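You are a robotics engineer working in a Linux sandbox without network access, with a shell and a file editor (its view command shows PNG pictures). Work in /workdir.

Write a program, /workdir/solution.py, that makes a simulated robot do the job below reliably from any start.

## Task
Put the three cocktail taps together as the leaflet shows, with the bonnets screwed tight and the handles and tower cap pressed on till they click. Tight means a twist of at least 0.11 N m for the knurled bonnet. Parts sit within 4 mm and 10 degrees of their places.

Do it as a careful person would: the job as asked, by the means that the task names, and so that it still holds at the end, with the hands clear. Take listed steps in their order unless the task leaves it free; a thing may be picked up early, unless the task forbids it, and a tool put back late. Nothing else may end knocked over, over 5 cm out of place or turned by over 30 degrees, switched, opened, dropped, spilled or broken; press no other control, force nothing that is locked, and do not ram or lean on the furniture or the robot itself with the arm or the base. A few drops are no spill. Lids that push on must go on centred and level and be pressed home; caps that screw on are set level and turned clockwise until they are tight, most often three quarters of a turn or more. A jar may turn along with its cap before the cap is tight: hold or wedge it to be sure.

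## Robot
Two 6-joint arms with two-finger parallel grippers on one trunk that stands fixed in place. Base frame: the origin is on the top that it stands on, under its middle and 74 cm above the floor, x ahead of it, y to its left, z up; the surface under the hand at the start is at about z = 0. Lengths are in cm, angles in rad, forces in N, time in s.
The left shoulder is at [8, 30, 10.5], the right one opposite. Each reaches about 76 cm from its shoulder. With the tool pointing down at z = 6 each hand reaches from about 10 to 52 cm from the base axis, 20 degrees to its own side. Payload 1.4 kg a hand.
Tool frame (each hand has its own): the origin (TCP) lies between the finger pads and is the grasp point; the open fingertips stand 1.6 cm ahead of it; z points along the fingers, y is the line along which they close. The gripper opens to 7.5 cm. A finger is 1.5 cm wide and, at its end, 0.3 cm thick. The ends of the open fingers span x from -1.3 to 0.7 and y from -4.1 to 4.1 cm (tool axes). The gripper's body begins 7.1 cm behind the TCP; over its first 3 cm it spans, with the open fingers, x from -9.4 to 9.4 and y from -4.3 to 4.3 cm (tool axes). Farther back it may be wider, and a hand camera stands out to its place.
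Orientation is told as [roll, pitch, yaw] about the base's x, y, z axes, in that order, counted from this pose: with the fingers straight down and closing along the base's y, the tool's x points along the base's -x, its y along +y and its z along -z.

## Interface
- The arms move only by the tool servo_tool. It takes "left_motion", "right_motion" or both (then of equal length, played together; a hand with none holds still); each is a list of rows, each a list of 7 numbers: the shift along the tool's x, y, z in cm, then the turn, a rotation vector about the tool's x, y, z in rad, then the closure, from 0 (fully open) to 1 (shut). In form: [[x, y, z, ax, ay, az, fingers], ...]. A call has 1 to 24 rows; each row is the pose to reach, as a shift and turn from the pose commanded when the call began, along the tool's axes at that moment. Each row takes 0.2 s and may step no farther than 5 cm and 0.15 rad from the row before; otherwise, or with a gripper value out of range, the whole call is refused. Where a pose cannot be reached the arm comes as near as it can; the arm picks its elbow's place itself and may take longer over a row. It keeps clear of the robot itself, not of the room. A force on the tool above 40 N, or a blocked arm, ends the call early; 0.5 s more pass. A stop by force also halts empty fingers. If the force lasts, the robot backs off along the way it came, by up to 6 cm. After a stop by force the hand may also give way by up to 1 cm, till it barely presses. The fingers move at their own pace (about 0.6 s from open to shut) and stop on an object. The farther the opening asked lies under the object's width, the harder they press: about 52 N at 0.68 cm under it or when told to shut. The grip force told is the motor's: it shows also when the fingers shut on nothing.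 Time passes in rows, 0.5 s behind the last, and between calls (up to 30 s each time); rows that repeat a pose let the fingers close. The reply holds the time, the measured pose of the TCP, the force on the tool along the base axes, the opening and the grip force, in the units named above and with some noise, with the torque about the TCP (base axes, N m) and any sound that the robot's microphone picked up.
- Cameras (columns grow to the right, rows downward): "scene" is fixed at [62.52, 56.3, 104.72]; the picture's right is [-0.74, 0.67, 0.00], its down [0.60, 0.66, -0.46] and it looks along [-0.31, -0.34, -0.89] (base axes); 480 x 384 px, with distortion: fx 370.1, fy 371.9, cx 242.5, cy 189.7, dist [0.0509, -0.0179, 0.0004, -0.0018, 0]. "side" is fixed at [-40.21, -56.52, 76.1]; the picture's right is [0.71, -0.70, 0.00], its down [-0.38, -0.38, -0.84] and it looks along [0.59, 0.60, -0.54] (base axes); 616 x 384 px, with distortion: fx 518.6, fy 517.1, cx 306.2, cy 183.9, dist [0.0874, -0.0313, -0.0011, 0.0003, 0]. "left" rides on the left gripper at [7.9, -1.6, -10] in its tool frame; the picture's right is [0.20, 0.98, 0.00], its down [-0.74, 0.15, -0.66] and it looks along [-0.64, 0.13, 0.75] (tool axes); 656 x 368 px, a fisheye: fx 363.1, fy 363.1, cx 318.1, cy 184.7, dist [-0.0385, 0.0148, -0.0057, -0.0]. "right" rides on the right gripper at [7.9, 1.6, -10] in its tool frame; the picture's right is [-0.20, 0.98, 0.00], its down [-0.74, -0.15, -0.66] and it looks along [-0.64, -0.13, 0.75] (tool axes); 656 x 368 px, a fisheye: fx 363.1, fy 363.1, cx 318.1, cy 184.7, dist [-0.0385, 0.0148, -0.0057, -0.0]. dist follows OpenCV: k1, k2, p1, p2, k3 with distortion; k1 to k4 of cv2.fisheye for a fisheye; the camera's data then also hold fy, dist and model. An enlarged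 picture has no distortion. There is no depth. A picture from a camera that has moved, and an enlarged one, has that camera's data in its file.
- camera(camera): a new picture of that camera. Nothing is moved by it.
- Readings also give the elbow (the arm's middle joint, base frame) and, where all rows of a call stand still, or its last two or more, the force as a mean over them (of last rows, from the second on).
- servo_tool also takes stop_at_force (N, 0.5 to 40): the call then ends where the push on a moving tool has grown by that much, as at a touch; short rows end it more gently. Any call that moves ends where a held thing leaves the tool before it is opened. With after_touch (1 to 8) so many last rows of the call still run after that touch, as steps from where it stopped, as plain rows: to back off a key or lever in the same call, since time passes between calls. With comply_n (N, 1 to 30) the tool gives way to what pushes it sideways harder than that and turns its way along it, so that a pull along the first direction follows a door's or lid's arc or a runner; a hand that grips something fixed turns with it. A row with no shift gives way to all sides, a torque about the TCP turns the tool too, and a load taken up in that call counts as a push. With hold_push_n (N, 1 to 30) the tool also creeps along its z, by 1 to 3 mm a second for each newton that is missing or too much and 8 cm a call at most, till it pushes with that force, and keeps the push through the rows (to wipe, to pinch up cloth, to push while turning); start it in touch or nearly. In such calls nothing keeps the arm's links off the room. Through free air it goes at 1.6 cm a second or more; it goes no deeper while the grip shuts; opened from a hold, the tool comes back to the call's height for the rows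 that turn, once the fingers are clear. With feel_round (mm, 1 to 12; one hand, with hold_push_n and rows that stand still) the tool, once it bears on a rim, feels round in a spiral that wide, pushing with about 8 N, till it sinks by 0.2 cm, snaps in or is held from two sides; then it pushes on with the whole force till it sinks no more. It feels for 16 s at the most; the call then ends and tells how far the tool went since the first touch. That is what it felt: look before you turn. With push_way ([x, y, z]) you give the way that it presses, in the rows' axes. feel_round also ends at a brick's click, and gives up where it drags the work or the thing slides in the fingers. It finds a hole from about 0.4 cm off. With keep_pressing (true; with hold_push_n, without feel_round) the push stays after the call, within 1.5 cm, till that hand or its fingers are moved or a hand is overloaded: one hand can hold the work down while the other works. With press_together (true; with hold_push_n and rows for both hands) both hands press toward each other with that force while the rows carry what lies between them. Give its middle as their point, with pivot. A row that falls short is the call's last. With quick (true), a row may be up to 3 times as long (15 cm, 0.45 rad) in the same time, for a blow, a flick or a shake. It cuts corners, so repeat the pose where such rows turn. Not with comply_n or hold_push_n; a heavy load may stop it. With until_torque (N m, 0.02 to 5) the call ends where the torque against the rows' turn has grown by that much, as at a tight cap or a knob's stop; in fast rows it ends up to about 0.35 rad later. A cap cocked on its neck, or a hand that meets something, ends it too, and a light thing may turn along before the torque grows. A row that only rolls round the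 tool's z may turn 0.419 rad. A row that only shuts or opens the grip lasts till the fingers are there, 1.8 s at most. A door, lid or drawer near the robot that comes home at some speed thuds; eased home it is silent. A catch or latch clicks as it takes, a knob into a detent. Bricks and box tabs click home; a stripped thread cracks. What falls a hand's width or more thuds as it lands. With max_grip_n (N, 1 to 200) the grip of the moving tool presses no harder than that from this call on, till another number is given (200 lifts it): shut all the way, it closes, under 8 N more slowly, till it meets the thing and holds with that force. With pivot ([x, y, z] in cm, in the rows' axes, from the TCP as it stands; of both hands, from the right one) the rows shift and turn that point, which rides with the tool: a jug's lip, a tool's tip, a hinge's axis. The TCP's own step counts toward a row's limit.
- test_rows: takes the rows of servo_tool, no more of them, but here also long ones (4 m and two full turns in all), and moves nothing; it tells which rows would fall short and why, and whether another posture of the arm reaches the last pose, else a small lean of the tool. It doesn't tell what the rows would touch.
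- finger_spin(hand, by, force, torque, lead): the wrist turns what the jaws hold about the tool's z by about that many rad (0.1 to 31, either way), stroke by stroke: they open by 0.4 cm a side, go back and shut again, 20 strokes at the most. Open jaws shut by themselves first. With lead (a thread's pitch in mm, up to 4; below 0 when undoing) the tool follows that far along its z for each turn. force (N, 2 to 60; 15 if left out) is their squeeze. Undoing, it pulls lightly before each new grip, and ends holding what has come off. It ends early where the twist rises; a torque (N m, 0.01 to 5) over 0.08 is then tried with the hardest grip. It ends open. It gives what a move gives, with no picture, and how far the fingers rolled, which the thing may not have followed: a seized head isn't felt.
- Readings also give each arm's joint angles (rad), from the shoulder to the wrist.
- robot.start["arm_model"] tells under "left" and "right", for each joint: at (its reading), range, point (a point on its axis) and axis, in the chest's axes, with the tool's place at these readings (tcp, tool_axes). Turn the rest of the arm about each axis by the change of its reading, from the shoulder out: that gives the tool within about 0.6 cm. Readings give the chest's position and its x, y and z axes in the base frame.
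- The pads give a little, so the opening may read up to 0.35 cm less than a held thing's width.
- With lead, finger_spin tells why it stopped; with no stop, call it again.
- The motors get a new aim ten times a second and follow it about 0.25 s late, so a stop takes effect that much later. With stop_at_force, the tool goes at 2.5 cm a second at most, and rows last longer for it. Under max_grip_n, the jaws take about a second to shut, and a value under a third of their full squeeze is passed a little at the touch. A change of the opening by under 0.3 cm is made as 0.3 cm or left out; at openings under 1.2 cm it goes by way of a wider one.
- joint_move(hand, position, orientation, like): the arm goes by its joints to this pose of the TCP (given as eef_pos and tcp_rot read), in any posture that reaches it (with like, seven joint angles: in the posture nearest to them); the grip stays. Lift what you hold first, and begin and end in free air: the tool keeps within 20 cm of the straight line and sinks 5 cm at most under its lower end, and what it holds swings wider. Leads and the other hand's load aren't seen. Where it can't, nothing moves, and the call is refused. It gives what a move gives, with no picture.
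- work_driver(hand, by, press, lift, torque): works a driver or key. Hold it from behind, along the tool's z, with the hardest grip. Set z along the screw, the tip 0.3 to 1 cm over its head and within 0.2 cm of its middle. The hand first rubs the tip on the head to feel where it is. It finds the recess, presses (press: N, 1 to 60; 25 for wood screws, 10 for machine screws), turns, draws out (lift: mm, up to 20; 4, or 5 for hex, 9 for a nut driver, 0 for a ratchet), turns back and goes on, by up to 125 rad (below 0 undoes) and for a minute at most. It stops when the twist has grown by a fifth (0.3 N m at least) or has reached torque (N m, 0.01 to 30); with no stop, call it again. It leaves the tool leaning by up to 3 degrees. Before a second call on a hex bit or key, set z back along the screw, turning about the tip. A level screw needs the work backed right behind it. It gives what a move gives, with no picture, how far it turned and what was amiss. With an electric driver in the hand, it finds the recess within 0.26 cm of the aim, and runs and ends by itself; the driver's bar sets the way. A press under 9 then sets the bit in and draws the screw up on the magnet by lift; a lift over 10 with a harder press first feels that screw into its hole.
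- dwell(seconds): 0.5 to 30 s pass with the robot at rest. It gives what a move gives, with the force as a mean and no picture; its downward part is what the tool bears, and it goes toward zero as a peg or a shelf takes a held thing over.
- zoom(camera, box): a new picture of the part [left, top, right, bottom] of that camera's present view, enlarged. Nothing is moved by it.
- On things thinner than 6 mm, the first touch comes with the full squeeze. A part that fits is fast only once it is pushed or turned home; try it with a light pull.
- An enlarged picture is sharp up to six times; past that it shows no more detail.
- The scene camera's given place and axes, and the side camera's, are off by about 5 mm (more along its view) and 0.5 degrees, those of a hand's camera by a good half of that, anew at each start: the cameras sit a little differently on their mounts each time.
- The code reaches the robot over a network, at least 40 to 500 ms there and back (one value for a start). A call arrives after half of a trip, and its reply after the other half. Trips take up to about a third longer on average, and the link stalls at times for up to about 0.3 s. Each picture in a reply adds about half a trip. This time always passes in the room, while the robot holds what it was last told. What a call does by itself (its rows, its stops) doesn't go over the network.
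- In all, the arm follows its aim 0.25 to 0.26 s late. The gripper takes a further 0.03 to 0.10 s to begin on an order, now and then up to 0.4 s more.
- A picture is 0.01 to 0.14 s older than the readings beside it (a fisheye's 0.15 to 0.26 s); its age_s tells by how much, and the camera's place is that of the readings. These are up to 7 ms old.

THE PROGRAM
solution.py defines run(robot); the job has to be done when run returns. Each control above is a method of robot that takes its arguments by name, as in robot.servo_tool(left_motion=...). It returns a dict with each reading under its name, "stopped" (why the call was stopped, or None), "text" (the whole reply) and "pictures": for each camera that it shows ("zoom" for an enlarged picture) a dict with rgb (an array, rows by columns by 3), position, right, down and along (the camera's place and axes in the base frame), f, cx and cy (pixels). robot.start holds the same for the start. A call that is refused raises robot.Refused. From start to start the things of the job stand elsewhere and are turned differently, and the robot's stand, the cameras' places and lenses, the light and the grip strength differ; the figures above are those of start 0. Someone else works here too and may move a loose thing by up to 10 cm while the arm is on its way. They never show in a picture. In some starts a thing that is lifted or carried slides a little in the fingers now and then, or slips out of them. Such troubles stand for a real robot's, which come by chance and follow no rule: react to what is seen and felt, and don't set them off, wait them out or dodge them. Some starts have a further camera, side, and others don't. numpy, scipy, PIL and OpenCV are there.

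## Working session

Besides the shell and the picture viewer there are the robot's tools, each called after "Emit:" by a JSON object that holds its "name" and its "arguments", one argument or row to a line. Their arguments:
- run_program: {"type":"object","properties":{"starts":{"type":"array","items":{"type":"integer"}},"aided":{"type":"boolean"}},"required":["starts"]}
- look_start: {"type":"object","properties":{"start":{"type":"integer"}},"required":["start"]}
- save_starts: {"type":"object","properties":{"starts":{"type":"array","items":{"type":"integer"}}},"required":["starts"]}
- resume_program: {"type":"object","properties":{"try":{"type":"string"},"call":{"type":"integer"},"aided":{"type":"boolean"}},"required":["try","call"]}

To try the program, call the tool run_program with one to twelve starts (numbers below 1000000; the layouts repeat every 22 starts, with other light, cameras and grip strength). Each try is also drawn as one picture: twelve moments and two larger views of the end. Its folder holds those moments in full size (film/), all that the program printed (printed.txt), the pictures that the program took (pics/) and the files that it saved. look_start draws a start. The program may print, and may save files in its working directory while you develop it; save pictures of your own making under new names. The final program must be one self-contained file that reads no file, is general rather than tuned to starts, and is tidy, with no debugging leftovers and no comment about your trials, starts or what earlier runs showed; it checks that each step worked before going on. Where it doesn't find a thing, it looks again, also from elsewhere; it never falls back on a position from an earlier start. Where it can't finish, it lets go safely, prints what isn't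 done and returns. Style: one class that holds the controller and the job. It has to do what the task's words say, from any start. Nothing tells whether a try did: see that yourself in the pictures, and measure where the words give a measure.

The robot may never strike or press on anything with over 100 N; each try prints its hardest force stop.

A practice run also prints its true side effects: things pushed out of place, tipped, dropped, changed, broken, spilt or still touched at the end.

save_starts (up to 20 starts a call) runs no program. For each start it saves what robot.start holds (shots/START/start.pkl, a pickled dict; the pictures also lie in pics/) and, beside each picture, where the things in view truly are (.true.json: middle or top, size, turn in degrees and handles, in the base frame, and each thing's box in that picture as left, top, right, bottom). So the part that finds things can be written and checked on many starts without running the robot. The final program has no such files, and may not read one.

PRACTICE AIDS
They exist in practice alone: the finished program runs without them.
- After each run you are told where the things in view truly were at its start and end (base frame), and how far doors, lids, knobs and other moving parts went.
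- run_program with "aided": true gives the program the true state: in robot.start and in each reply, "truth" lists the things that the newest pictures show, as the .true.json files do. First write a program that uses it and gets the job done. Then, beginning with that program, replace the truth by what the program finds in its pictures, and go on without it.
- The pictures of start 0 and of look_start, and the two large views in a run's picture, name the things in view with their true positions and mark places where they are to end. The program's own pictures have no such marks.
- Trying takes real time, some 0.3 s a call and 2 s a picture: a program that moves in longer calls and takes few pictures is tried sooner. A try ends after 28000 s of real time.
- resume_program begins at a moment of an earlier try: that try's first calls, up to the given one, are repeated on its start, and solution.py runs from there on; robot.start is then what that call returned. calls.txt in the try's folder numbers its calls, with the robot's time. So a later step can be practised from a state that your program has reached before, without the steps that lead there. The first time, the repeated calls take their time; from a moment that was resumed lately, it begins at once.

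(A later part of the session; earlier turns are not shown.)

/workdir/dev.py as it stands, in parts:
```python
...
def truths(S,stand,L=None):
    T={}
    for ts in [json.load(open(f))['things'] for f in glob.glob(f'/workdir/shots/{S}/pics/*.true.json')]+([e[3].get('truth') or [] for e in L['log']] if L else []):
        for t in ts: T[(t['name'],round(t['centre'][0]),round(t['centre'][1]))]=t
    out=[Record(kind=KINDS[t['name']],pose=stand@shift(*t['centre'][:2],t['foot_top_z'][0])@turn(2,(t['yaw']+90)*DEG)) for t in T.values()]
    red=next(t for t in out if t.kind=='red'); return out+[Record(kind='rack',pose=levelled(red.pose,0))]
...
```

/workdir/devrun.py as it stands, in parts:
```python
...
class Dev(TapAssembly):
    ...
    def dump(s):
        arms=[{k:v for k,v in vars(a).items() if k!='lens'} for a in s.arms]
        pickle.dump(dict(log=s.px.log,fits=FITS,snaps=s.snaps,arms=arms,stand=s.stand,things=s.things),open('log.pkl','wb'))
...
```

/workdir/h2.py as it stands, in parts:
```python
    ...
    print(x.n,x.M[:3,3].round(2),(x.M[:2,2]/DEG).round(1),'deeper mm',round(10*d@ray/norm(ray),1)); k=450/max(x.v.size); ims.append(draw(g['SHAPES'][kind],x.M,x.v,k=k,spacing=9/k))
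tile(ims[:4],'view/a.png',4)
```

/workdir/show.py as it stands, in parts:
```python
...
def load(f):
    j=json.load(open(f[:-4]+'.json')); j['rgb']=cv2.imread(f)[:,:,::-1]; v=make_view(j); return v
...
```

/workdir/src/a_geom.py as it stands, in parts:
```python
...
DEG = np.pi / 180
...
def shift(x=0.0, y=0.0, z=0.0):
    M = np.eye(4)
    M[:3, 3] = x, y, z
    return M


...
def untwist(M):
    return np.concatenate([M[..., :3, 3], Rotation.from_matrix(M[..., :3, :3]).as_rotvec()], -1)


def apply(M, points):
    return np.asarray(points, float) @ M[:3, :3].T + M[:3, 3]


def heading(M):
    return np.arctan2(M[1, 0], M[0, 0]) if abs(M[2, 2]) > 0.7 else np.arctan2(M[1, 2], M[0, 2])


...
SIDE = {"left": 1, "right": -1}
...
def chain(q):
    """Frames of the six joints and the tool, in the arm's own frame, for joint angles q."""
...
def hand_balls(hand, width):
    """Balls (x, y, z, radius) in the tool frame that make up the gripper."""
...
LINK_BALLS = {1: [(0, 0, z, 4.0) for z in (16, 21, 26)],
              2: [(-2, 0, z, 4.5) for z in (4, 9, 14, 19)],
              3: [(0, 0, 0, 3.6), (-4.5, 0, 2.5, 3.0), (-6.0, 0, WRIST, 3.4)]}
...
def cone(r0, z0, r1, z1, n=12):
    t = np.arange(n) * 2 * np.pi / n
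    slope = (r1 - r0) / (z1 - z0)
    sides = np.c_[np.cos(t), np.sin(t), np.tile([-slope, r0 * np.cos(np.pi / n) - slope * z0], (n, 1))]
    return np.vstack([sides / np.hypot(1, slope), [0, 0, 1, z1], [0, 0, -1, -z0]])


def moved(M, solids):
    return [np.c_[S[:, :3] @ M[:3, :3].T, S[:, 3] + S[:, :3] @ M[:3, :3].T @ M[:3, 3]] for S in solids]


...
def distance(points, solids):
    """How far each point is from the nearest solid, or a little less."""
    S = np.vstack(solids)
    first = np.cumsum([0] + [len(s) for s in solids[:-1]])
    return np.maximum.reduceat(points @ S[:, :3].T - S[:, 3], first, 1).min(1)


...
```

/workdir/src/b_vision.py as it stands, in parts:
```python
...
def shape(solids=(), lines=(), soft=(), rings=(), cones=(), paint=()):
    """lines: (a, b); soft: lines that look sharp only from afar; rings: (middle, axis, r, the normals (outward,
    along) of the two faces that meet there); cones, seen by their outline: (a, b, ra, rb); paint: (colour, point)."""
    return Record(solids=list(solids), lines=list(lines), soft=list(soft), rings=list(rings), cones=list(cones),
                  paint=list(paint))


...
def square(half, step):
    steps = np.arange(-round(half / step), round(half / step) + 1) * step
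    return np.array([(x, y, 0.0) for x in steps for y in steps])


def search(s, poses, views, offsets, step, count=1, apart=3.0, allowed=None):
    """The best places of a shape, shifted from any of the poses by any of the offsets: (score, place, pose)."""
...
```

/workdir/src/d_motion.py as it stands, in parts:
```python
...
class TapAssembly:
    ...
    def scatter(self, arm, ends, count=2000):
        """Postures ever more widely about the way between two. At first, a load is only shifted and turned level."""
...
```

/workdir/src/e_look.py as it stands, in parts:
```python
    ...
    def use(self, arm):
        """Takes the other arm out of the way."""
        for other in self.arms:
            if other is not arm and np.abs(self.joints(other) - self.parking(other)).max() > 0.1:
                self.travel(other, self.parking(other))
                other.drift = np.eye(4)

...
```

Emit:
{"name": "run_program", "arguments": {
  "starts": [0],
  "aided": true
}}

```text
start 0: the program ran to its end; ended at 262 s after 2555 calls; force stops 0; side effects: none; picture: runs/033_start0/film.png
truly, at the start (base frame, cm): drip tray middle [20.8, 38.8, 1.1], turned -96.0 degrees; drip grate middle [36.8, 38.4, 1.6], turned -93.0 degrees; negroni badge middle [45.1, -16.4, 4.7], turned -86.0 degrees; valve lever middle [39.4, -9.7, 2.8], turned -86.0 degrees; nylon bush middle [10.6, 6.1, 0.5], turned -78.0 degrees; spritz badge middle [45.5, -23.3, 4.7], turned -86.0 degrees; valve lever middle [39.9, -16.7, 2.8], turned -86.0 degrees; nylon bush middle [11.7, -4.3, 0.5], turned -94.0 degrees; mojito badge middle [44.6, -9.4, 4.7], turned -86.0 degrees; valve lever middle [40.4, -23.7, 2.8], turned -86.0 degrees; nylon bush middle [13.5, -18.1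, 0.5], turned -116.0 degrees; tower cap middle [47.0, 30.5, 1.5], turned -90.0 degrees; knurled bonnet middle [30.3, -15.0, 1.1], turned -70.0 degrees; tap handle middle [49.8, -9.0, 5.5], turned -86.0 degrees; knurled bonnet middle [15.4, -22.5, 1.1], turned -93.0 degrees; tap handle middle [50.3, -16.0, 5.5], turned -86.0 degrees
truly, at the end (base frame, cm): drip tray middle [20.8, 38.8, 1.1], turned -96.0 degrees; drip grate middle [36.8, 38.4, 1.6], turned -93.0 degrees; negroni badge middle [45.1, -16.4, 4.7], turned -86.0 degrees; valve lever middle [39.4, -9.7, 2.8], turned -86.0 degrees; nylon bush middle [10.6, 6.1, 0.5], turned -78.0 degrees; spritz badge middle [45.5, -23.3, 4.7], turned -86.0 degrees; valve lever middle [39.9, -16.7, 2.8], turned -86.0 degrees; nylon bush middle [11.7, -4.3, 0.5], turned -94.0 degrees; mojito badge middle [44.6, -9.4, 4.7], turned -86.0 degrees; valve lever middle [40.4, -23.7, 2.8], turned -86.0 degrees; nylon bush middle [13.5, -18.1, 0.5], turned -116.0 degrees; tower cap middle [47.0, 30.5, 1.5], turned -90.0 degrees; knurled bonnet middle [30.3, -15.0, 1.1], turned -70.0 degrees; tap handle middle [49.8, -9.0, 5.5], turned -86.0 degrees; knurled bonnet middle [15.4, -22.5, 1.1], turned -93.0 degrees; tap handle middle [50.3, -16.0, 5.5], turned -86.0 degrees
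2553
calls 2555 real 423
```

```bash
cd /workdir; head -c 2500 runs/033_start0/log.txt; cat > p1.py <<'EOF'
from dev import *
from collections import Counter
out,parks=pickle.load(open('runs/033_start0/probe.pkl','rb'))
print(Counter(re.sub(r'[-\d.]+','#',x)[:100] for o in out for x in set(re.findall(r'row \d+: ([^;)]*)',o[3]))).most_common(10))
EOF
python3 p1.py
```

```text
[3 6s] left hand would fall short: row 22, 23, 24 (row 22: the arm would meet the robot's body; short by 0.8 cm and 0.035 rad; no clear posture reaches the last pose from here; it does with the tool turned by [-0.244, 0.401, -0.244] rad about the base axes)
[4 6s] every row is in reach
[5 6s] every row is in reach
[6 6s] right hand would fall short: row 23, 24 (row 23: the arm would meet the other arm; short by 0.3 cm and 0.017 rad; no clear posture reaches the last pose from here; it does with the tool turned by [-0.052, 0.314, 0.401] rad about the base axes)
[7 6s] left hand would fall short: row 8, 9, 10, 11, 12, 13, 14, 15, 16, 17, 18, 19, 20, 21, 22, 23, 24 (row 8: joint 4 at its end (1 is at the shoulder); short by 3.9 cm and 2.775 rad; no clear posture reaches the last pose from here)
[("the arm would meet the robot's body", 920), ('joint # at its end (# is at the shoulder', 198), ('the arm would meet the other arm', 96), ('joint #, # at its end (# is at the shoulder', 14), ("the arm can't take that pose from this posture", 10)]
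```

```bash
cd /workdir; cat > p1.py <<'EOF'
from dev import *
out,parks=pickle.load(open('runs/033_start0/probe.pkl','rb'))
D=[] # (hand,q,width,blocked,where)
for h,Q,cl,t,c in out:
    m=re.search(r'\(row (\d+): ([^;)]*)',t)
    w='pole' if c==(0,0) else 'own' if c[1]*SIDE[h]>0 else 'other'
    if not m: D.append((h,Q[-1],7.5*(1-cl),0,w)); continue
    k=int(m.group(1))
    if k<10 or "body" not in m.group(2): continue
    D+=[(h,Q[k-2],7.5*(1-cl),0,w),(h,Q[k-1],7.5*(1-cl),1,w)]
def balls(h,q,width):
    F=[shift(6,30*SIDE[h])@f for f in chain(q)]
    g=[(6,hand_balls(h,width))]+[(i,np.array(b)) for i,b in LINK_BALLS.items()]
    return np.vstack([np.c_[apply(F[i],b[:,:3]),b[:,3]] for i,b in g])
B=np.array([balls(*d[:3]) for d in D]); Yb=np.array([d[3] for d in D]); W=np.array([d[4] for d in D])
pickle.dump((D,B,Yb,W),open('p1.pkl','wb'))
room=[cone(4.5, 0, 4.5, 12), cone(3, 0, 3, 120)]+[S for y in (30, -30) for S in moved(shift(6, y), [cone(5.5, 0, 5.5, 6), cone(5.5, 6, 6.8, 9), cone(6.8, 9, 6.8, 15)])]
G=distance(B[...,:3].reshape(-1,3),room).reshape(B.shape[:2])-B[...,3]; i=G.argmin(1); g=G.min(1)
grp=np.array(['tip']*16+['fing']*20+['palm']*15+['body']*4+['mount']*4+['cam']+['up']*3+['fore']*4+['wr']*3)
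for w in('pole','own','other'):
  for n in np.unique(grp):
    s=(W==w)&(grp[i]==n)
    if s.sum()>3: print(w,n,'blocked',(s&(Yb==1)).sum(),np.percentile(g[s&(Yb==1)],(0,10,50,90,100)).round(1) if (s&(Yb==1)).any() else '','free',(s&(Yb==0)).sum(),np.percentile(g[s&(Yb==0)],(0,10,50,90,100)).round(1) if (s&(Yb==0)).any() else '')
import matplotlib; matplotlib.use('Agg'); import matplotlib.pyplot as plt
fig,ax=plt.subplots(2,3,figsize=(15,9))
for j,w in enumerate(('pole','own','other')):
    s=np.flatnonzero((W==w)&(Yb==1)); p=B[s,i[s]].copy(); sg=np.array([SIDE[D[k][0]] for k in s]); p[:,1]*=sg
    c={'pole':(0,0),'own':(6,30),'other':(6,-30)}[w]
    sc=ax[0,j].scatter(p[:,0],p[:,1],c=g[s],s=12,cmap='jet',vmin=-2,vmax=3); ax[0,j].set_aspect(1); ax[0,j].set_title(w)
    ax[1,j].scatter(np.hypot(p[:,0]-c[0],p[:,1]-c[1])-p[:,3],p[:,2],c=g[s],s=12,cmap='jet',vmin=-2,vmax=3); ax[1,j].set_xlim(0,12)
plt.colorbar(sc); plt.savefig('view/a.png',dpi=70)
EOF
python3 p1.py
```

```text
pole body blocked 0  free 4 [-1.9 -1.6 -0.7 -0.4 -0.2]
pole cam blocked 43 [-4.2 -2.4 -1.3  0.5  1.9] free 175 [-4.1 -1.8 -0.7  0.5  2.5]
pole fing blocked 57 [-2.8 -1.7  0.1  1.8  4. ] free 156 [-2.6 -1.3 -0.2  1.6  4.6]
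pole fore blocked 9 [-1.9 -1.3 -0.5  2.2  2.7] free 89 [-1.9 -1.5 -0.7  0.3  3.1]
pole mount blocked 1 [-1.3 -1.3 -1.3 -1.3 -1.3] free 5 [-2.  -1.9 -1.  -0.4  0. ]
pole palm blocked 34 [-3.1 -0.9  0.6  2.5  4.2] free 93 [-2.3 -1.   0.5  2.1  3.2]
pole tip blocked 26 [-1.7 -1.4  0.3  1.9  3.7] free 52 [-1.8 -1.3 -0.1  1.8  4.1]
pole wr blocked 12 [-5.6 -4.2 -1.1  0.9  2.3] free 48 [-4.9 -2.  -0.9  0.3  1.9]
own body blocked 1 [2. 2. 2. 2. 2.] free 3 [-0.2  0.3  2.2  2.3  2.3]
own cam blocked 107 [-2.  -1.4 -0.1  1.8  2.7] free 194 [-2.  -1.1 -0.   1.7  3. ]
own fing blocked 73 [-1.7 -0.4  0.2  1.3  3.3] free 111 [-1.5 -0.2  0.6  1.6  2.6]
own palm blocked 91 [-2.3 -0.4  0.9  2.   2.7] free 131 [-1.6  0.   1.1  2.   2.7]
own tip blocked 94 [-1.6 -0.7  0.2  1.3  2.4] free 112 [-1.2 -0.3  0.5  1.7  3.7]
own wr blocked 3 [-5.4 -4.7 -1.5 -1.1 -1. ] free 10 [-4.4 -1.8 -0.2  0.4  0.8]
other cam blocked 24 [-1.9 -1.8 -0.2  1.9  3.6] free 121 [-2.1 -1.4 -0.3  0.5  3.9]
other fing blocked 197 [-2.2 -1.   0.4  1.9  3.7] free 350 [-2.  -0.9  0.3  1.7  4.2]
other fore blocked 80 [-5.5 -1.   0.2  2.1  4.6] free 384 [-5.9 -1.5 -0.3  0.7  3.6]
other palm blocked 37 [-0.7  0.1  1.   2.2  3.5] free 93 [-1.  -0.2  1.   2.2  5. ]
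other tip blocked 27 [-1.1 -0.2  1.4  2.3  3.5] free 62 [-1.7 -0.7  0.7  2.4  3.9]
other wr blocked 4 [-1.9 -1.8 -0.9  0.5  0.8] free 41 [-1.9 -1.7 -0.6  0.2  1.3]Traceback (most recent call last):
  File "/workdir/p1.py", line 24, in <module>
    import matplotlib; matplotlib.use('Agg'); import matplotlib.pyplot as plt
    ^^^^^^^^^^^^^^^^^
ModuleNotFoundError: No module named 'matplotlib'
```

```bash
cd /workdir; cat > p2.py <<'EOF'
from dev import *
from scipy.optimize import minimize
D,B,Yb,W=pickle.load(open('p1.pkl','rb'))
sg=np.array([SIDE[d[0]] for d in D]); Q=np.array([d[1] for d in D]); wd=np.array([d[2] for d in D])
F=[np.array([shift(6,30*s) for s in sg])@f for f in chain(Q)]
# arm spheres: frame, x,y,z,r, y times side, y plus width
A=[(6,0,0,0,2),(6,-1,0,-3,3),(6,-2,0,-7,4.5),(6,-7,0,-7,3.5),(6,-4.3,0,-14,3.5),(6,8,-1.6,-11,2),(6,3,-1,-12,2),(3,0,0,0,4),(3,-5,0,7,3.5),(2,-2,0,9,4.5),(2,-2,0,19,4.5),(6,0,0,-5,3)]
fr=[a[0] for a in A]; a0=np.array([a[1:] for a in A],float)
b0=np.array([(0,0,0,12,4.5),(0,0,0,100,3),(6,30,0,9,5.5),(6,30,9,12,6.)],float)
def gaps(a,b):
    P=np.stack([(F[f][:,:3,:3]@(v[:3]*np.c_[np.ones(len(sg)),sg,np.ones(len(sg))])[...,None])[...,0]+F[f][:,:3,3] for f,v in zip(fr,a)],1)
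    P[...,1]*=sg[:,None]; G=[]
    for x,y,z0,z1,r in b:
        for k in (1,-1):
            g=np.sqrt((P[...,0]-x)**2+(P[...,1]-k*y)**2+(P[...,2]-np.clip(P[...,2],z0,z1))**2)-r-a[:,3]
            if k==1 and abs(y)>10: g[:,np.array(fr)<3]=9
            G.append(g)
    return np.stack(G,2)
def un(x): return x[:a0.size].reshape(a0.shape),x[a0.size:].reshape(b0.shape)
def loss(x,T):
    g=gaps(*un(x)).reshape(len(sg),-1); m=-T*np.log(np.exp(-np.clip(g,-20,20)/T).sum(1)); u=m*(2*Yb-1)/T
    return np.log1p(np.logaddexp(0,u)).sum()+.02*np.square(x-x0).sum()
x0=np.r_[a0.ravel(),b0.ravel()]; x=x0.copy()
for T in(1,.5,.25):
    x=minimize(loss,x,args=(T,),method='L-BFGS-B',options=dict(maxiter=60)).x
    G=gaps(*un(x)); g=G.min((1,2)); print(T,((g<0)!=Yb).mean(),np.percentile(g[Yb==1],(50,90,97,100)),np.percentile(g[Yb==0],(0,3,10,50)))
a,b=un(x); print(np.c_[fr,a].round(1)); print(b.round(1)); i=G.reshape(len(sg),-1).argmin(1)[Yb==1]
print(np.bincount(i,minlength=G[0].size).reshape(G[0].shape)); pickle.dump((fr,a,b),open('p2.pkl','wb'))
EOF
time python3 p2.py
```

```text
1 0.26751188589540414 [0.795 2.802 4.344 9.   ] [-1.928  0.014  0.707  2.664]
0.5 0.23169572107765452 [0.214 1.55  2.958 8.545] [-1.673 -0.335  0.217  1.463]
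0.25 0.21521394611727418 [0.009 1.217 2.583 8.019] [-1.698 -0.531  0.009  1.086]
[[  6.   -0.1  -3.6   0.8   1.4]
 [  6.   -0.3   4.    0.3   1.7]
 [  6.   -4.3  -0.1  -9.    7.6]
 [  6.   -5.3   0.1  -7.9   2.4]
 [  6.   -5.   -0.1 -13.3   3.9]
 [  6.    8.7  -1.6  -9.6   1.7]
 [  6.    2.3  -1.1 -12.4   0.5]
 [  3.   -0.5   1.    0.5   3.2]
 [  3.   -5.2   0.2   7.2   3.1]
 [  2.   -2.    0.6   8.8   3.9]
 [  2.   -2.2   1.7  19.2   3. ]
 [  6.   -0.6  -3.8  -5.4   3.2]]
[[ -0.6  -0.    0.    3.    4.9]
 [ -2.   -0.    0.  100.    0.5]
 [  6.6  22.6   0.    3.1   3.5]
 [  5.8  30.6   5.5  10.8   5.6]]
[[ 25  29   0   0  30 212  13   3]
 [ 10  17   1   0  37 109  46   0]
 [  5   7  10  10   4   6  94  17]
 [  0   0   0   0   0   0   0   0]
 [  0   0   0   0   0   0   0   0]
 [ 19  11  11   5   2   8 113   0]
 [  0   0   0   0   0   0   0   0]
 [  0   0   3   0   0   0   0   0]
 [  0   0   0   1   0   0   0   0]
 [  0   0   0   0   0   0   0   0]
 [  0   0   0   1   0   0   0   0]
 [  7   2   1   0   4   5  42   0]]
real	1m2.129s
user	1m12.344s
sys	0m7.724s
```

```bash
cd /workdir; python3 show.py r032_start3 c2 w760 x 4 5 706 708 711 716 2>&1 | tail -3; python3 - <<'EOF'
import pickle
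L=pickle.load(open('/workdir/runs/032_start3/log.pkl','rb')); print([e[0] for e in L['log'] if e[1]=='zoom' and (e[0]<25 or 690<e[0]<725)])
EOF
```

```text
    v=load(P[n]); k=w/max(v.size); im=cv2.resize((255*(cv2.imread(P[n])/255)**.75).astype(np.uint8),None,fx=k,fy=k,interpolation=cv2.INTER_AREA if k<1 else cv2.INTER_CUBIC); t=str(n)
           ~^^^
KeyError: 706
[3, 4, 5, 6, 7, 8, 9, 10, 11, 12, 13, 14, 15, 16, 17, 18, 19, 20, 21, 22, 23, 24, 692, 696, 698, 699, 700, 702, 703, 704, 705, 710, 711, 716, 721, 724]
```

```bash
cd /workdir; python3 show.py r032_start3 c2 w700 x 4 702 710 698 2>&1 | tail -3
```

```text
(no output)
```

View /workdir/view/a.png

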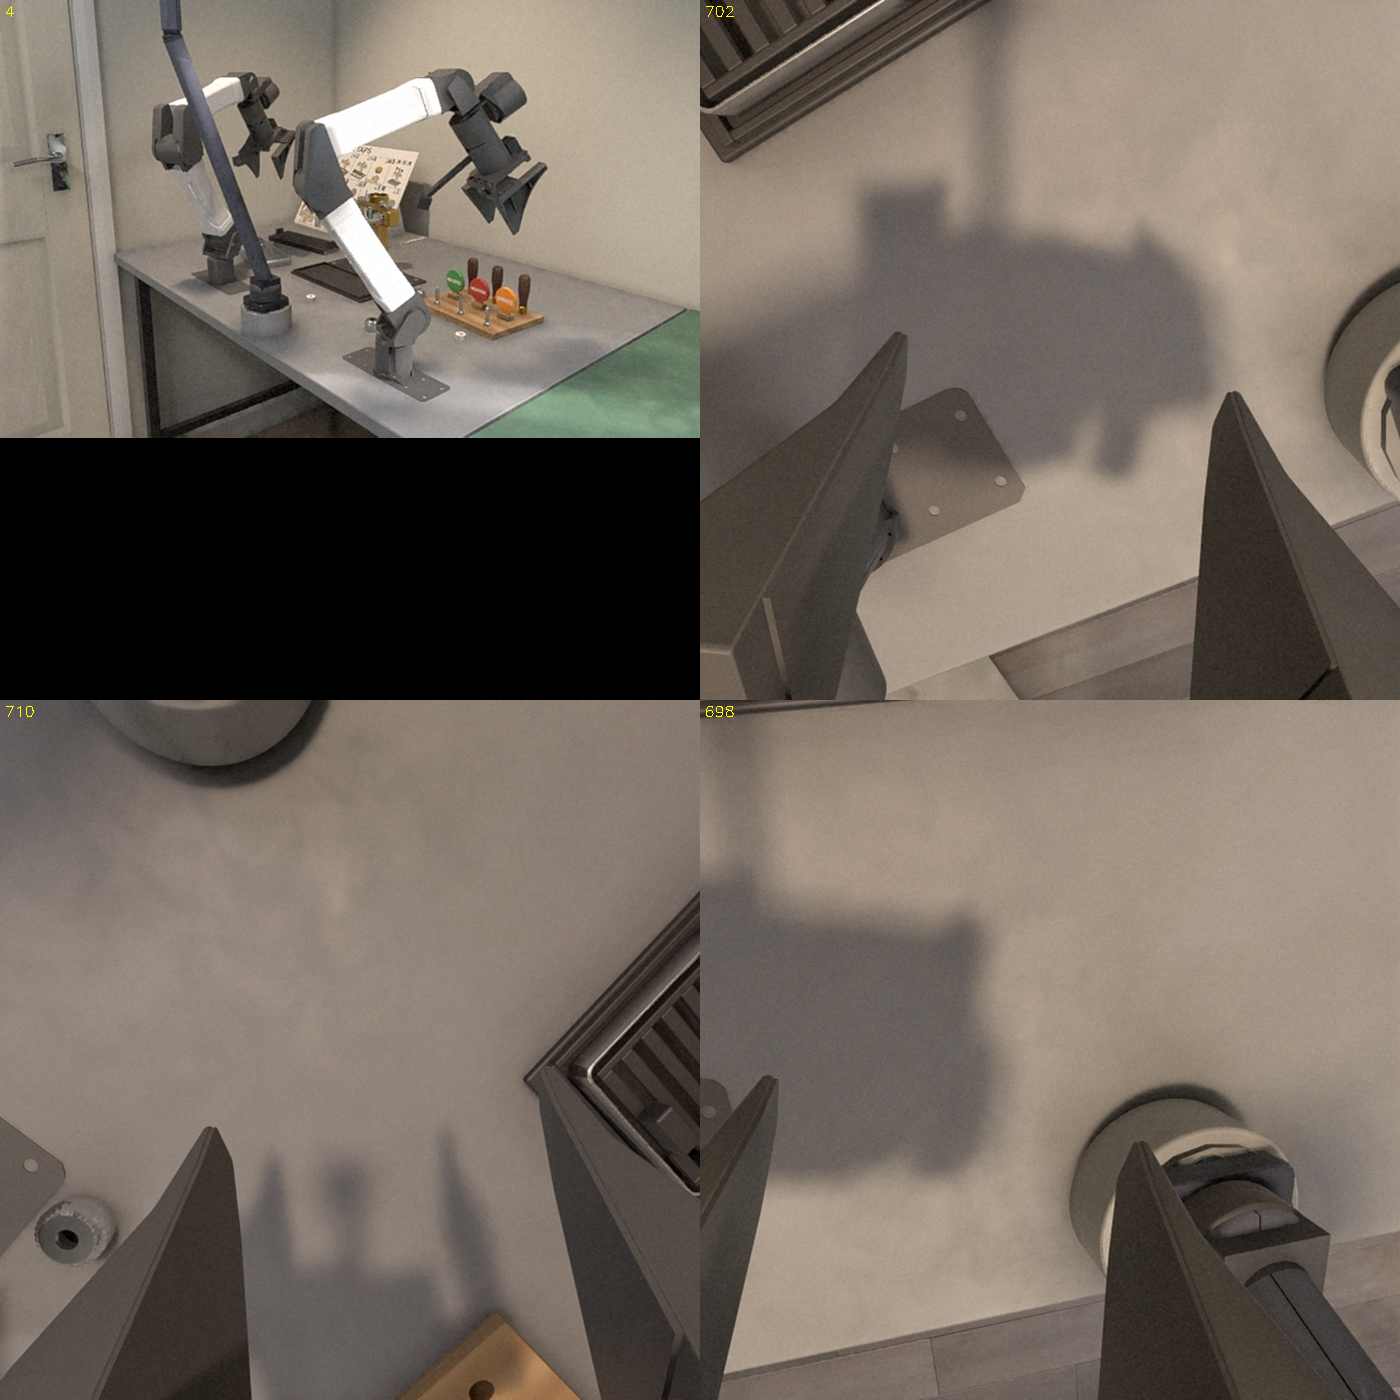

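```bash
cd /workdir; cat > p2.py <<'EOF'
from dev import *
from scipy.optimize import minimize
D,B,Yb,W=pickle.load(open('p1.pkl','rb'))
sg=np.array([SIDE[d[0]] for d in D]); Q=np.array([d[1] for d in D]); wd=np.array([d[2] for d in D])
def balls(h,q,width):
    F=[shift(6,30*SIDE[h])@f for f in chain(q)]
    g=[(6,hand_balls(h,width))]+[(i,np.array(b)) for i,b in LINK_BALLS.items()]
    return np.vstack([np.c_[apply(F[i],b[:,:3]),b[:,3]] for i,b in g])
grp=np.array([0]*6+[1]*6+[2]*6+[0]*6+[1]*6+[2]*6+[3]*15+[4]*4+[5]*4+[6]+[7]*3+[8]*4+[9]*3)
for mode in sys.argv[1:]:
  B=np.array([balls(d[0],d[1],7.5 if mode=='open' else d[2]) for d in D]); P=B[...,:3].copy(); P[...,1]=np.abs(P[...,1]); R=B[...,3]
  def box(lo,hi):
    d=np.maximum(lo-P,P-hi); return norm(np.maximum(d,0),axis=2)+np.minimum(d.max(2),0)
  def cyl(x,y,r,z0,z1):
    d=np.stack([np.hypot(P[...,0]-x,P[...,1]-y)-r,np.maximum(z0-P[...,2],P[...,2]-z1)],2); return norm(np.maximum(d,0),axis=2)+np.minimum(d.max(2),0)
  def cap(a,b,r):
    d=b-a; t=np.clip((P-a)@d/(d@d),0,1); return norm(P-a-t[...,None]*d,axis=2)-r
  x0=np.r_[2.4,9.6,20,40,1, 3.5,6.5, 4.,6,14, 0,4,5, 0,6,-8,1.5, 1.0, np.zeros(10)]
  def gaps(x):
    G=np.stack([box(np.r_[x[0],x[2],-5],np.r_[x[1],x[3],x[4]]),cyl(6,30,x[5],-5,x[6]),cyl(6,30,x[7],x[8],x[9]),cyl(x[10],0,x[11],-5,x[12]),cap(np.r_[x[13],0,x[14]],np.r_[x[15],0,40],x[16])],2)
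    return G-(R+x[17]+x[18:][grp])[...,None]
  def loss(x,T):
    m=gaps(x).min((1,2)); u=m*(2*Yb-1)/T
    return np.log1p(np.logaddexp(0,u)).sum()+.05*np.square(x-x0).sum()+np.square(x[18:]).sum()
  x=x0.copy()
  for T in(.5,.25):
    x=minimize(loss,x,args=(T,),method='L-BFGS-B',options=dict(maxiter=25,eps=1e-3)).x
    G=gaps(x); g=G.min((1,2)); print(mode,T,((g<0)!=Yb).mean(),np.percentile(g[Yb==1],(50,90,97,100)),np.percentile(g[Yb==0],(0,3,10,50)))
  print(x.round(1)); print(np.bincount(G.min(1).argmin(1)[Yb==1]),np.bincount(grp[G.min(2).argmin(1)][Yb==1]))
  pickle.dump((x,G.astype('f4')),open(f'p2{mode}.pkl','wb'))
EOF
python3 p2.py open & python3 p2.py true; wait
```

```text
open 0.5 0.2133122028526149 [0.103 1.171 2.588 5.199] [-1.545 -0.187  0.139  1.267]
open 0.25 0.203486529318542 [-0.075  0.68   2.339  4.389] [-1.723 -0.315 -0.02   0.889]
[  3.6   7.7  21.3  38.5   3.5   3.7  10.1   1.4   5.9  15.7  -0.8   3.5   3.    1.7   6.4 -12.   -0.8   2.9  -0.2  -0.2  -0.3  -0.1   0.6  -0.4  -0.4   0.9   0.    0.6]
[444 200 115  81  80] [527  71 129   2   1   0 167  18   0   5]
true 0.5 0.24849445324881142 [0.285 1.737 2.625 4.474] [-2.382 -0.477  0.069  1.396]
true 0.25 0.2405705229793978 [0.315 1.276 2.315 3.363] [-2.282 -0.421  0.063  0.822]
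[ 2.9  8.2 21.  39.   3.5  3.9  9.6  1.   5.9 16.  -1.   3.9  3.2  1.4  6.3 -9.1 -0.9  2.9 -0.4 -0.2 -0.3  0.3  0.1 -0.5 -0.7  2.5 -0.  -0.2]
[377 124 297  68  54] [436  50  49  18   1   0 105 256   0   5]
```

```bash
cd /workdir; cat > p3.py <<'EOF'
from dev import *
out,parks=pickle.load(open('runs/033_start0/probe.pkl','rb'))
D=[]; fr=[]
for h,Q,cl,t,c in out:
    m=re.search(r'\(row (\d+): ([^;)]*); short by ([\d.]+) cm and ([\d.]+)',t)
    if not m:
        if 'every row' in t: D.append((SIDE[h],Q[-1],cl,0))
        continue
    k=int(m.group(1))
    if k<10 or "body" not in m.group(2): continue
    T=chain(Q[k-2:k])[6]; v=untwist(inv(T[0])@T[1]); f=float(m.group(3))/norm(v[:3]); g=float(m.group(4))/norm(v[3:]); fr.append((f,g,norm(v[:3])))
    D.append((SIDE[h],(Q[k-1]+Q[k-2])/2,cl,1))
fr=np.array(fr); print(np.percentile(fr,(5,25,50,75,95),axis=0)); print(fr[:20].T)
EOF
python3 p3.py
```

```text
[[  0.413   0.      0.479]
 [  0.657   0.659   0.619]
 [  0.894   0.925   0.736]
 [  1.121   1.21    0.908]
 [  1.408 100.499   1.229]]
[[1.261 0.803 0.922 1.121 0.916 1.171 0.595 1.191 1.182 0.547 0.939 0.658 1.156 0.975 0.303 1.305 0.806 0.72  0.376 1.194]
 [1.485 0.945 0.614 0.937 0.932 0.985 0.673 1.126 1.136 0.822 0.765 0.819 0.    0.583 0.436 0.978 0.978 0.52  0.625 0.93 ]
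 [0.634 0.622 0.65  0.624 0.873 0.768 1.008 0.755 1.354 0.914 0.426 1.064 0.519 0.923 1.651 0.536 0.744 0.973 0.799 0.754]]
```

```bash
cd /workdir; cat >> p3.py <<'EOF'
j=0
for n,d in enumerate(D):
    pass
D=[]
for h,Q,cl,t,c in out:
    m=re.search(r'\(row (\d+): ([^;)]*); short by ([\d.]+) cm and ([\d.]+)',t)
    if not m:
        if 'every row' in t: D.append((SIDE[h],Q[-1],cl,0))
        continue
    k=int(m.group(1))
    if k<10 or "body" not in m.group(2): continue
    T=chain(Q[k-2:k])[6]; v=untwist(inv(T[0])@T[1]); f=np.clip((float(m.group(3))-.25)/norm(v[:3]),0,1)
    D.append((SIDE[h],Q[k-1]+f*(Q[k-2]-Q[k-1]),cl,1))
sg,Q,cl,Yb=(np.array(v) for v in zip(*D))
F=[np.array([shift(6,30*s) for s in sg])@f for f in chain(Q)]
def segseg(p,q,a,b):
    d1=q-p; d2=b-a; r=p-a; A=(d1*d1).sum(-1)+1e-9; E=d2@d2+1e-9; Fv=r@d2; C=(d1*r).sum(-1); Bv=d1@d2
    s=np.clip((Bv*Fv-C*E)/(A*E-Bv*Bv+1e-9),0,1); t=np.clip((Bv*s+Fv)/E,0,1); s=np.clip((Bv*t-C)/A,0,1)
    return norm(r+s[...,None]*d1-t[...,None]*d2,axis=-1)
# frame, mirror, a, b, r
A=[(6,1,0,3.9,.5,-1,4.3,-4,1.2),(6,1,-1.5,4.3,-2,-7,4.5,-6,1.2),(6,1,-1,2.5,-7.4,-8,2.5,-7.4,2.2),(6,0,-4.3,0,-10,-4.3,0,-18,3.1),(6,0,8.3,-1.6,-10.9,8.3,-1.6,-10.5,2.2),(6,0,-1,0,-12,7,-1.4,-12,1),(3,0,0,0,0,-6,0,7.4,3.5),(2,0,-2,0,4,-2,0,20,4)]
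a0=np.array([a[2:] for a in A],float)
b0=np.array([(6,22,1,6,38,1,4.5),(6,30,2,6,30,10,5.5),(0,0,0,0,0,2,5.5),(0,0,6,-10,0,40,2.5)],float)
def gaps(a,b):
    Ps=[];ix=[]
    for i,(spec,v) in enumerate(zip(A,a)):
        for k in((1,-1) if spec[1] else (0,)):
            m=np.c_[np.ones(len(sg)),k+0*sg if k else sg,np.ones(len(sg))]; T=F[spec[0]]
            Ps.append([((T[:,:3,:3]@(e*m)[...,None])[...,0]+T[:,:3,3]) for e in(v[:3],v[3:6])]); ix.append(i)
    P=np.array(Ps); ix=np.array(ix); G=[]
    for v in b:
        for k in((1,-1) if abs(v[1])>10 else (1,)):
            m=np.array([1,k,1]); g=segseg(P[:,0],P[:,1],v[:3]*m,v[3:6]*m)-v[6]-a[ix,6][:,None]
            if abs(v[1])>10: g[-1,sg==k]=9
            G.append(g)
    return np.array(G),ix
def un(x): return x[:a0.size].reshape(a0.shape),x[a0.size:].reshape(b0.shape)
x0=np.r_[a0.ravel(),b0.ravel()]
def res(x):
    g=gaps(*un(x))[0].min((0,1)); return np.r_[np.where(Yb,g,np.minimum(g,0)),.1*(x-x0)]
x=x0
for fs in(1,.3): x=least_squares(res,x,loss='soft_l1' if fs>.5 else 'cauchy',f_scale=fs,max_nfev=25).x
a,b=un(x); G,ix=gaps(a,b); g=G.min((0,1)); print(np.percentile(g[Yb==1],(0,3,10,25,50,75,90,97,100)),np.percentile(g[Yb==0],(0,3,10,50)))
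print(a.round(1)); print(b.round(1)); w=G.reshape(-1,len(sg)).argmin(0); print(np.bincount(w[Yb==1],minlength=G[...,0].size).reshape(G.shape[:2]))
bad=(Yb==1)&(np.abs(g)>.6); print(np.bincount(w[bad],minlength=G[...,0].size).reshape(G.shape[:2])); print([np.median(g[(Yb==1)&(cl==c)&(ix[w%len(ix)]==0)]) for c in(0,.35,.9)])
EOF
time python3 p3.py | tail -30
```

```text
 [  1.408 100.499   1.229]]
[[1.261 0.803 0.922 1.121 0.916 1.171 0.595 1.191 1.182 0.547 0.939 0.658 1.156 0.975 0.303 1.305 0.806 0.72  0.376 1.194]
 [1.485 0.945 0.614 0.937 0.932 0.985 0.673 1.126 1.136 0.822 0.765 0.819 0.    0.583 0.436 0.978 0.978 0.52  0.625 0.93 ]
 [0.634 0.622 0.65  0.624 0.873 0.768 1.008 0.755 1.354 0.914 0.426 1.064 0.519 0.923 1.651 0.536 0.744 0.973 0.799 0.754]]
[-2.141 -1.017 -0.449 -0.174  0.041  0.234  0.515  2.338  7.855] [-1.486 -0.253  0.076  1.434]
[[  0.1   3.8   1.2   0.2   6.   -6.2   1. ]
 [ -1.4   3.4  -1.2  -7.7   5.3  -6.6   1.8]
 [ -2.1   4.7 -12.   -6.9   0.   -5.    0.9]
 [ -4.3  -0.  -10.   -4.3   0.  -18.    3.1]
 [  9.6  -2.  -11.2   8.7  -1.9  -8.2   1. ]
 [ -1.   -0.1 -12.    7.   -1.6 -12.    0.7]
 [ -0.2  -1.4   0.7  -3.4   0.1   7.4   4.6]
 [ -2.   -0.    4.   -2.   -0.   20.    4. ]]
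[[  6.6  22.3   3.2   6.   37.4   3.5   3.5]
 [  2.5  29.3   2.8   6.1  30.1  10.3   5.9]
 [ -0.1  -0.2  -0.2  -0.3  -0.    1.3   5.6]
 [  1.1   0.    7.  -13.1   0.1  39.2   2. ]]
[[123  89  14   5   0   0   0   8   0   0   0]
 [ 67 135   7  11   0   0   0   4   0   0   0]
 [ 37  23  19   7   0   0   0  52   0   0   0]
 [ 25  27  15  12   0   0   0  64   0   0   0]
 [ 30  35   0   3   0   0   0  17   0   0   0]
 [ 13  22  12   8   0   0   0  30   0   6   0]]
[[14 18  0  1  0  0  0  1  0  0  0]
 [12 20  1  1  0  0  0  3  0  0  0]
 [ 1  1  3  0  0  0  0 10  0  0  0]
 [ 2  1  1  2  0  0  0 13  0  0  0]
 [ 7  7  0  0  0  0  0  2  0  0  0]
 [ 3  6  4  1  0  0  0  7  0  0  0]]
[np.float64(-0.0033693996481463095), np.float64(0.03321325682488929), np.float64(0.05430951845802756)]
real	0m49.254s
user	0m41.796s
sys	0m11.458s
```

```bash
cd /workdir; sed -n 60,120p dev.py; python3 - <<'EOF'
from dev import *
TW=pickle.load(open('towers.pkl','rb'))
for S in range(20):
    th=truths(S,np.eye(4)); print(S,TW[S][:2,3].round(0),round(heading(TW[S])/DEG),' '.join('%s(%.0f,%.0f)'%(t.kind[:4],*t.pose[:2,3]) for t in th if t.kind in('tray','grate','cap','bush','bonnet','rack')))
EOF
```

```text
    for a in yaws:
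        for dd in depths:
            N=shift(*(d*dd))@M@turn(2,a*DEG); sc=scores(s,N,[v],off,step); i=sc.argmax()
            if sc[i]>best[0]: best=(sc[i],shift(*off[i])@N)
    return best[1]
def handview(e,mount=np.eye(4)):
    h=e['h']; v=make_view(e['pic']); F=base_of(h)@read_pose(e['read'],h); v.pose=F@mount@inv(F)@v.pose; v.screens=moved(F,fingers(e['read'][h+'_width']).solids); v.tool=F; return v
def load_class():
    exec(subst(''.join(open(f).read() for f in sorted(glob.glob('/workdir/src/[d-z]*.py'))),params()),globals()); return TapAssembly
def lastrun(): return sorted(glob.glob('/workdir/runs/*'))[-1]
def state(run,n):
    T=load_class(); d=T.__new__(T); vars(d).update(pickle.load(open(glob.glob('/workdir/runs/%03d_*/state_%d.pkl'%(run,n))[0],'rb'))); [setattr(a,'name',a.hand) for a in d.arms if hasattr(a,'hand')]; return d
def loadpic(f):
    j=json.load(open(f[:-4]+'.json')); j['rgb']=cv2.imread(f)[:,:,::-1]; return make_view(j)
def runpics(run):
    L=pickle.load(open(run+'/log.pkl','rb')); zs=[e[0] for e in L['log'] if e[1]=='zoom']
    return L,dict(zip(zs,sorted(glob.glob(run+'/pics/*_zoom.png'))[-len(zs):]))
def laststate(run):
    T=load_class(); d=T.__new__(T); f=max(glob.glob(run+'/state_*.pkl'),key=lambda f:int(f.split('_')[-1][:-4])); vars(d).update(pickle.load(open(f,'rb'))); return d
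def replay(d,L,P,n,but=()):
    """the view of call n, situated as things are in d"""
    v=loadpic(P[n]); v.n=n; d.reply=[e[3] for e in L['log'] if e[0]<=n and 't' in e[3]][-1]
    for a in d.arms: a.read=read_pose(d.reply,a.name)
    sn=next((s for s in L['snaps'] if s['n']==n),None)
    if sn: v.arm=next(a for a in d.arms if a.name==sn['hand']); v.arm.read=sn['told']@inv(v.arm.mount); v.joints=d.joints(v.arm)
    else: v.pose=next(c for c in d.cameras if c.name==next(e[2]['camera'] for e in L['log'] if e[0]==n)).pose
    return d.situate(v,but)
KINDS={'drip tray':'tray','drip grate':'grate','negroni badge':'red','spritz badge':'orange','mojito badge':'green','valve lever':'lever','nylon bush':'bush','knurled bonnet':'bonnet','tap handle':'handle','tower cap':'cap'}
def truths(S,stand,L=None):
    T={}
    for ts in [json.load(open(f))['things'] for f in glob.glob(f'/workdir/shots/{S}/pics/*.true.json')]+([e[3].get('truth') or [] for e in L['log']] if L else []):
        for t in ts: T[(t['name'],round(t['centre'][0]),round(t['centre'][1]))]=t
    out=[Record(kind=KINDS[t['name']],pose=stand@shift(*t['centre'][:2],t['foot_top_z'][0])@turn(2,(t['yaw']+90)*DEG)) for t in T.values()]
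    red=next(t for t in out if t.kind=='red'); return out+[Record(kind='rack',pose=levelled(red.pose,0))]
def endstate(run):
    """state at the end of a run"""
    if isinstance(run,str) and '/' not in run: run='/workdir/runs/'+run
    d=laststate(run); L=pickle.load(open(run+'/log.pkl','rb')); d.things=L['things']; d.stand=L['stand']
    for a,s in zip(d.arms,L['arms']): vars(a).update(s)
    d.reply=[e[3] for e in L['log'] if 't' in e[3]][-1]; return d,L
0 [40. 11.] 0 tray(21,39) grat(37,38) bush(11,6) bush(12,-4) bush(14,-18) cap(47,30) bonn(30,-15) bonn(15,-22) rack(45,-16)
1 [39. 10.] 0 tray(25,42) grat(43,40) bush(14,2) bush(21,-8) bush(26,-16) cap(50,19) bonn(16,-5) bonn(15,-22) rack(38,-18)
2 [ 39. -10.] 0 tray(21,14) grat(38,21) bush(25,-28) bush(18,-29) bush(34,-50) cap(48,14) bonn(30,-27) bonn(16,-41) rack(45,-37)
3 [39. 10.] 0 tray(24,42) grat(40,43) bush(15,6) bush(21,-16) bush(25,-29) cap(48,25) bonn(34,-9) bonn(15,-15) rack(37,-23)
4 [39. 10.] 0 tray(23,39) grat(38,44) bush(25,-6) bush(26,-19) bush(26,-30) cap(49,33) bonn(11,-2) bonn(20,-12) rack(39,-20)
5 [40. 10.] 0 tray(23,41) grat(38,38) bush(26,-7) bush(20,-16) bush(17,-20) cap(47,30) bonn(30,-18) bonn(12,-14) rack(43,-21)
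6 [39. 12.] 0 tray(22,43) grat(37,42) bush(29,-12) bush(12,-11) bush(25,-27) cap(48,36) bonn(15,-6) bonn(17,-24) rack(41,-22)
7 [39. 10.] 0 tray(27,45) grat(38,40) bush(15,4) bush(14,-5) bush(19,-30) cap(47,30) bonn(17,-14) bonn(24,-22) rack(39,-18)
8 [39. 11.] 0 tray(21,39) grat(34,43) bush(13,-0) bush(14,-12) bush(17,-22) cap(47,32) bonn(16,-6) bonn(19,-15) rack(41,-23)
9 [ 50. -10.] -90 tray(79,12) grat(78,-3) bush(46,20) bush(20,7) bush(26,-2) cap(71,-17) bonn(22,-2) bonn(23,16) rack(24,-19)
10 [ 39. -10.] 0 tray(20,12) grat(38,22) bush(22,-31) bush(20,-39) bush(35,-51) cap(49,14) bonn(13,-20) bonn(29,-37) rack(42,-36)
11 [39.  9.] 1 tray(25,40) grat(38,38) bush(12,1) bush(20,-20) bush(14,-24) cap(48,33) bonn(17,-10) bonn(10,-9) rack(36,-21)
12 [40. 11.] 0 tray(23,39) grat(38,38) bush(23,-9) bush(30,-10) bush(24,-28) cap(47,34) bonn(16,-5) bonn(16,-22) rack(48,-18)
13 [39.  0.] 0 tray(23,32) grat(37,29) bush(15,-13) bush(23,-31) bush(26,-37) cap(47,20) bonn(10,-14) bonn(16,-31) rack(45,-28)
14 [39.  8.] 0 tray(23,43) grat(37,43) bush(13,1) bush(25,-7) bush(18,-28) cap(48,32) bonn(13,-4) bonn(16,-13) rack(41,-18)
15 [40. 11.] 0 tray(22,41) grat(36,40) bush(19,-8) bush(19,-15) bush(29,-25) cap(48,33) bonn(11,-9) bonn(33,-14) rack(46,-18)
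16 [51. -9.] -90 tray(79,13) grat(79,-5) bush(35,10) bush(23,15) bush(11,4) cap(69,-17) bonn(40,18) bonn(28,18) rack(25,-11)
17 [39.  0.] 0 tray(22,32) grat(37,28) bush(16,-8) bush(17,-23) bush(14,-32) cap(48,20) bonn(11,-16) bonn(30,-22) rack(46,-29)
18 [40. 11.] 0 tray(23,43) grat(42,44) bush(12,3) bush(12,-15) bush(19,-19) cap(47,27) bonn(17,0) bonn(19,-24) rack(38,-19)
19 [40. 11.] 0 tray(20,42) grat(36,40) bush(26,-7) bush(28,-16) bush(26,-33) cap(48,29) bonn(15,-2) bonn(19,-10) rack(42,-18)
```

```bash
cd /workdir; grep -h "INSPECT stocked" runs/03*/log.txt | cut -c1-120 | head -12;  python3 show.py r032_start5 c3 w500 x 241 243 210 213 219 221 2>&1 | tail -3
```

```text
[8 6s] INSPECT stocked rack scene sure match 0.82 paint 0.94 share 1.0 n 503 at [  5.97 -26.81   0.21] 4.16
[7 6s] INSPECT stocked rack scene sure match 0.84 paint 0.87 share 1.0 n 467 at [ -1.59 -28.27   0.38] 1.43
[7 8s] INSPECT stocked rack scene sure match 0.84 paint 1.0 share 1.0 n 423 at [  5.55 -27.43   0.  ] -0.37
[14 6s] INSPECT stocked rack side sure match 0.84 paint 0.94 share 1.0 n 445 at [ -0.13 -31.1    0.02] -3.5
[8 6s] INSPECT stocked rack scene sure match 0.82 paint 0.95 share 1.0 n 498 at [  5.98 -26.81   0.21] 4.17 tilt 0.42
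[7 6s] INSPECT stocked rack scene sure match 0.84 paint 0.87 share 1.0 n 467 at [ -1.59 -28.27   0.38] 1.37 tilt 0.51
[7 8s] INSPECT stocked rack scene sure match 0.84 paint 1.0 share 1.0 n 423 at [  5.54 -27.42  -0.02] -0.37 tilt 0.14
[14 6s] INSPECT stocked rack side sure match 0.84 paint 0.94 share 1.0 n 445 at [ -0.02 -31.04  -0.02] -3.35 tilt 0.22
[7 6s] INSPECT stocked rack scene sure match 0.8 paint 1.0 share 0.85 n 424 at [ -2.39 -33.91   0.06] -4.58 tilt 0.12
[7 6s] INSPECT stocked rack scene sure match 0.83 paint 0.95 share 1.0 n 419 at [  3.6  -32.2    0.36] -9.08 tilt 0.45
```

View /workdir/view/a.png

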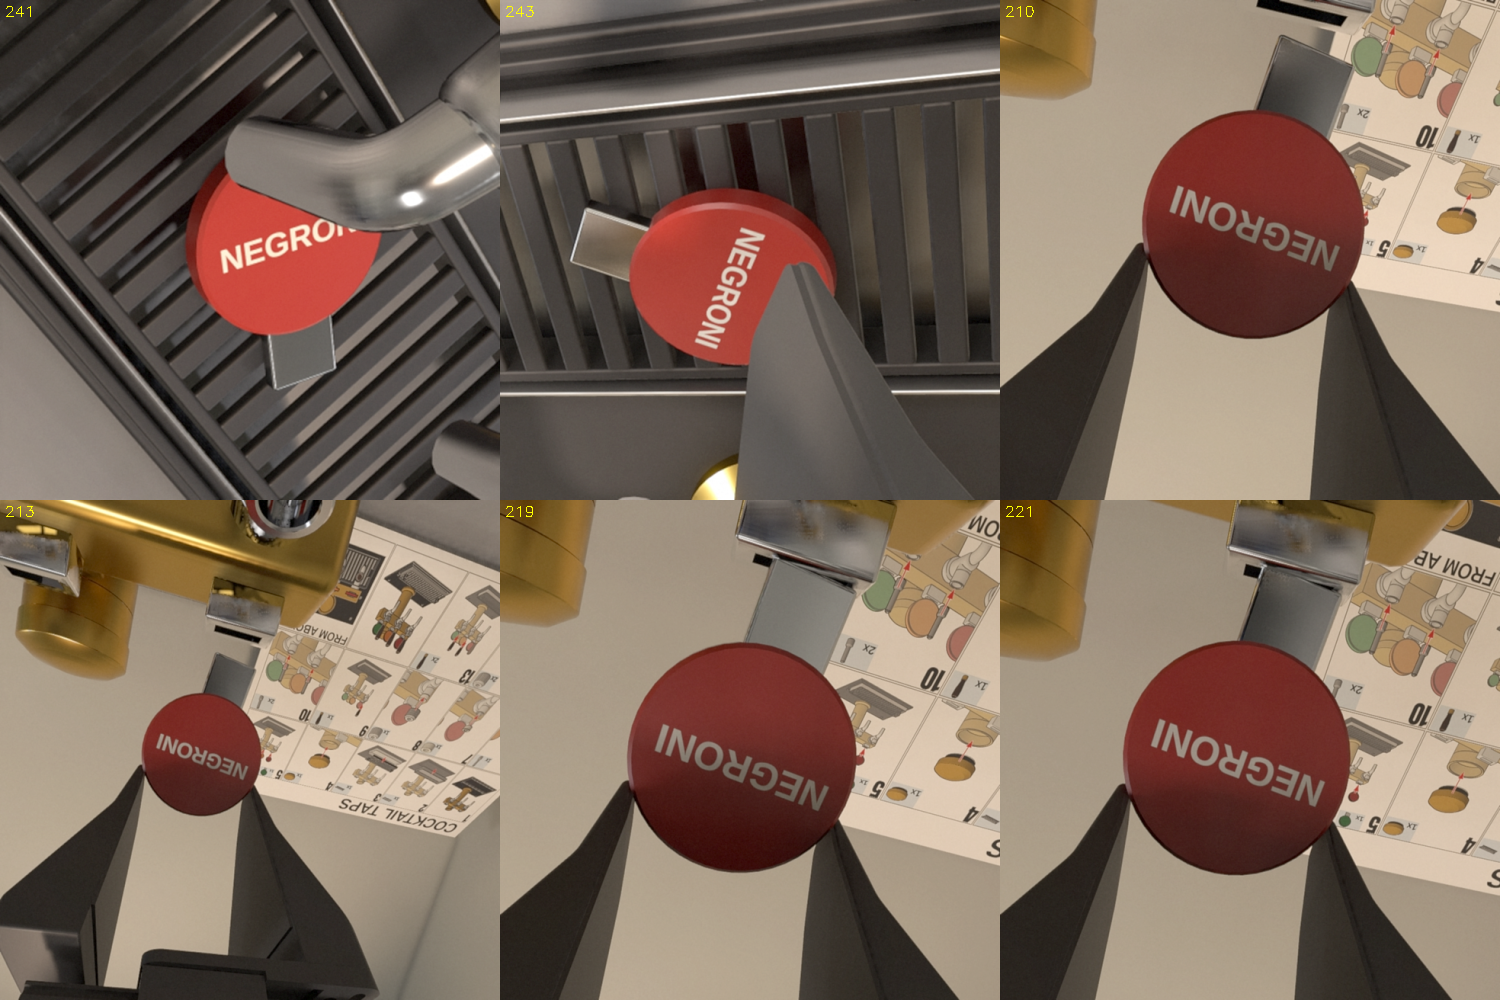

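Emit:
{"name": "save_starts", "arguments": {
  "starts": [22,25,31]
}}

```text
shots/22: start.pkl, pics/000_scene.true.json, pics/000_right.true.json, pics/000_left.true.json, pics/000_side.true.json
shots/25: start.pkl, pics/000_scene.true.json, pics/000_right.true.json, pics/000_left.true.json, pics/000_side.true.json
shots/31: start.pkl, pics/000_scene.true.json, pics/000_right.true.json, pics/000_left.true.json, pics/000_side.true.json
```

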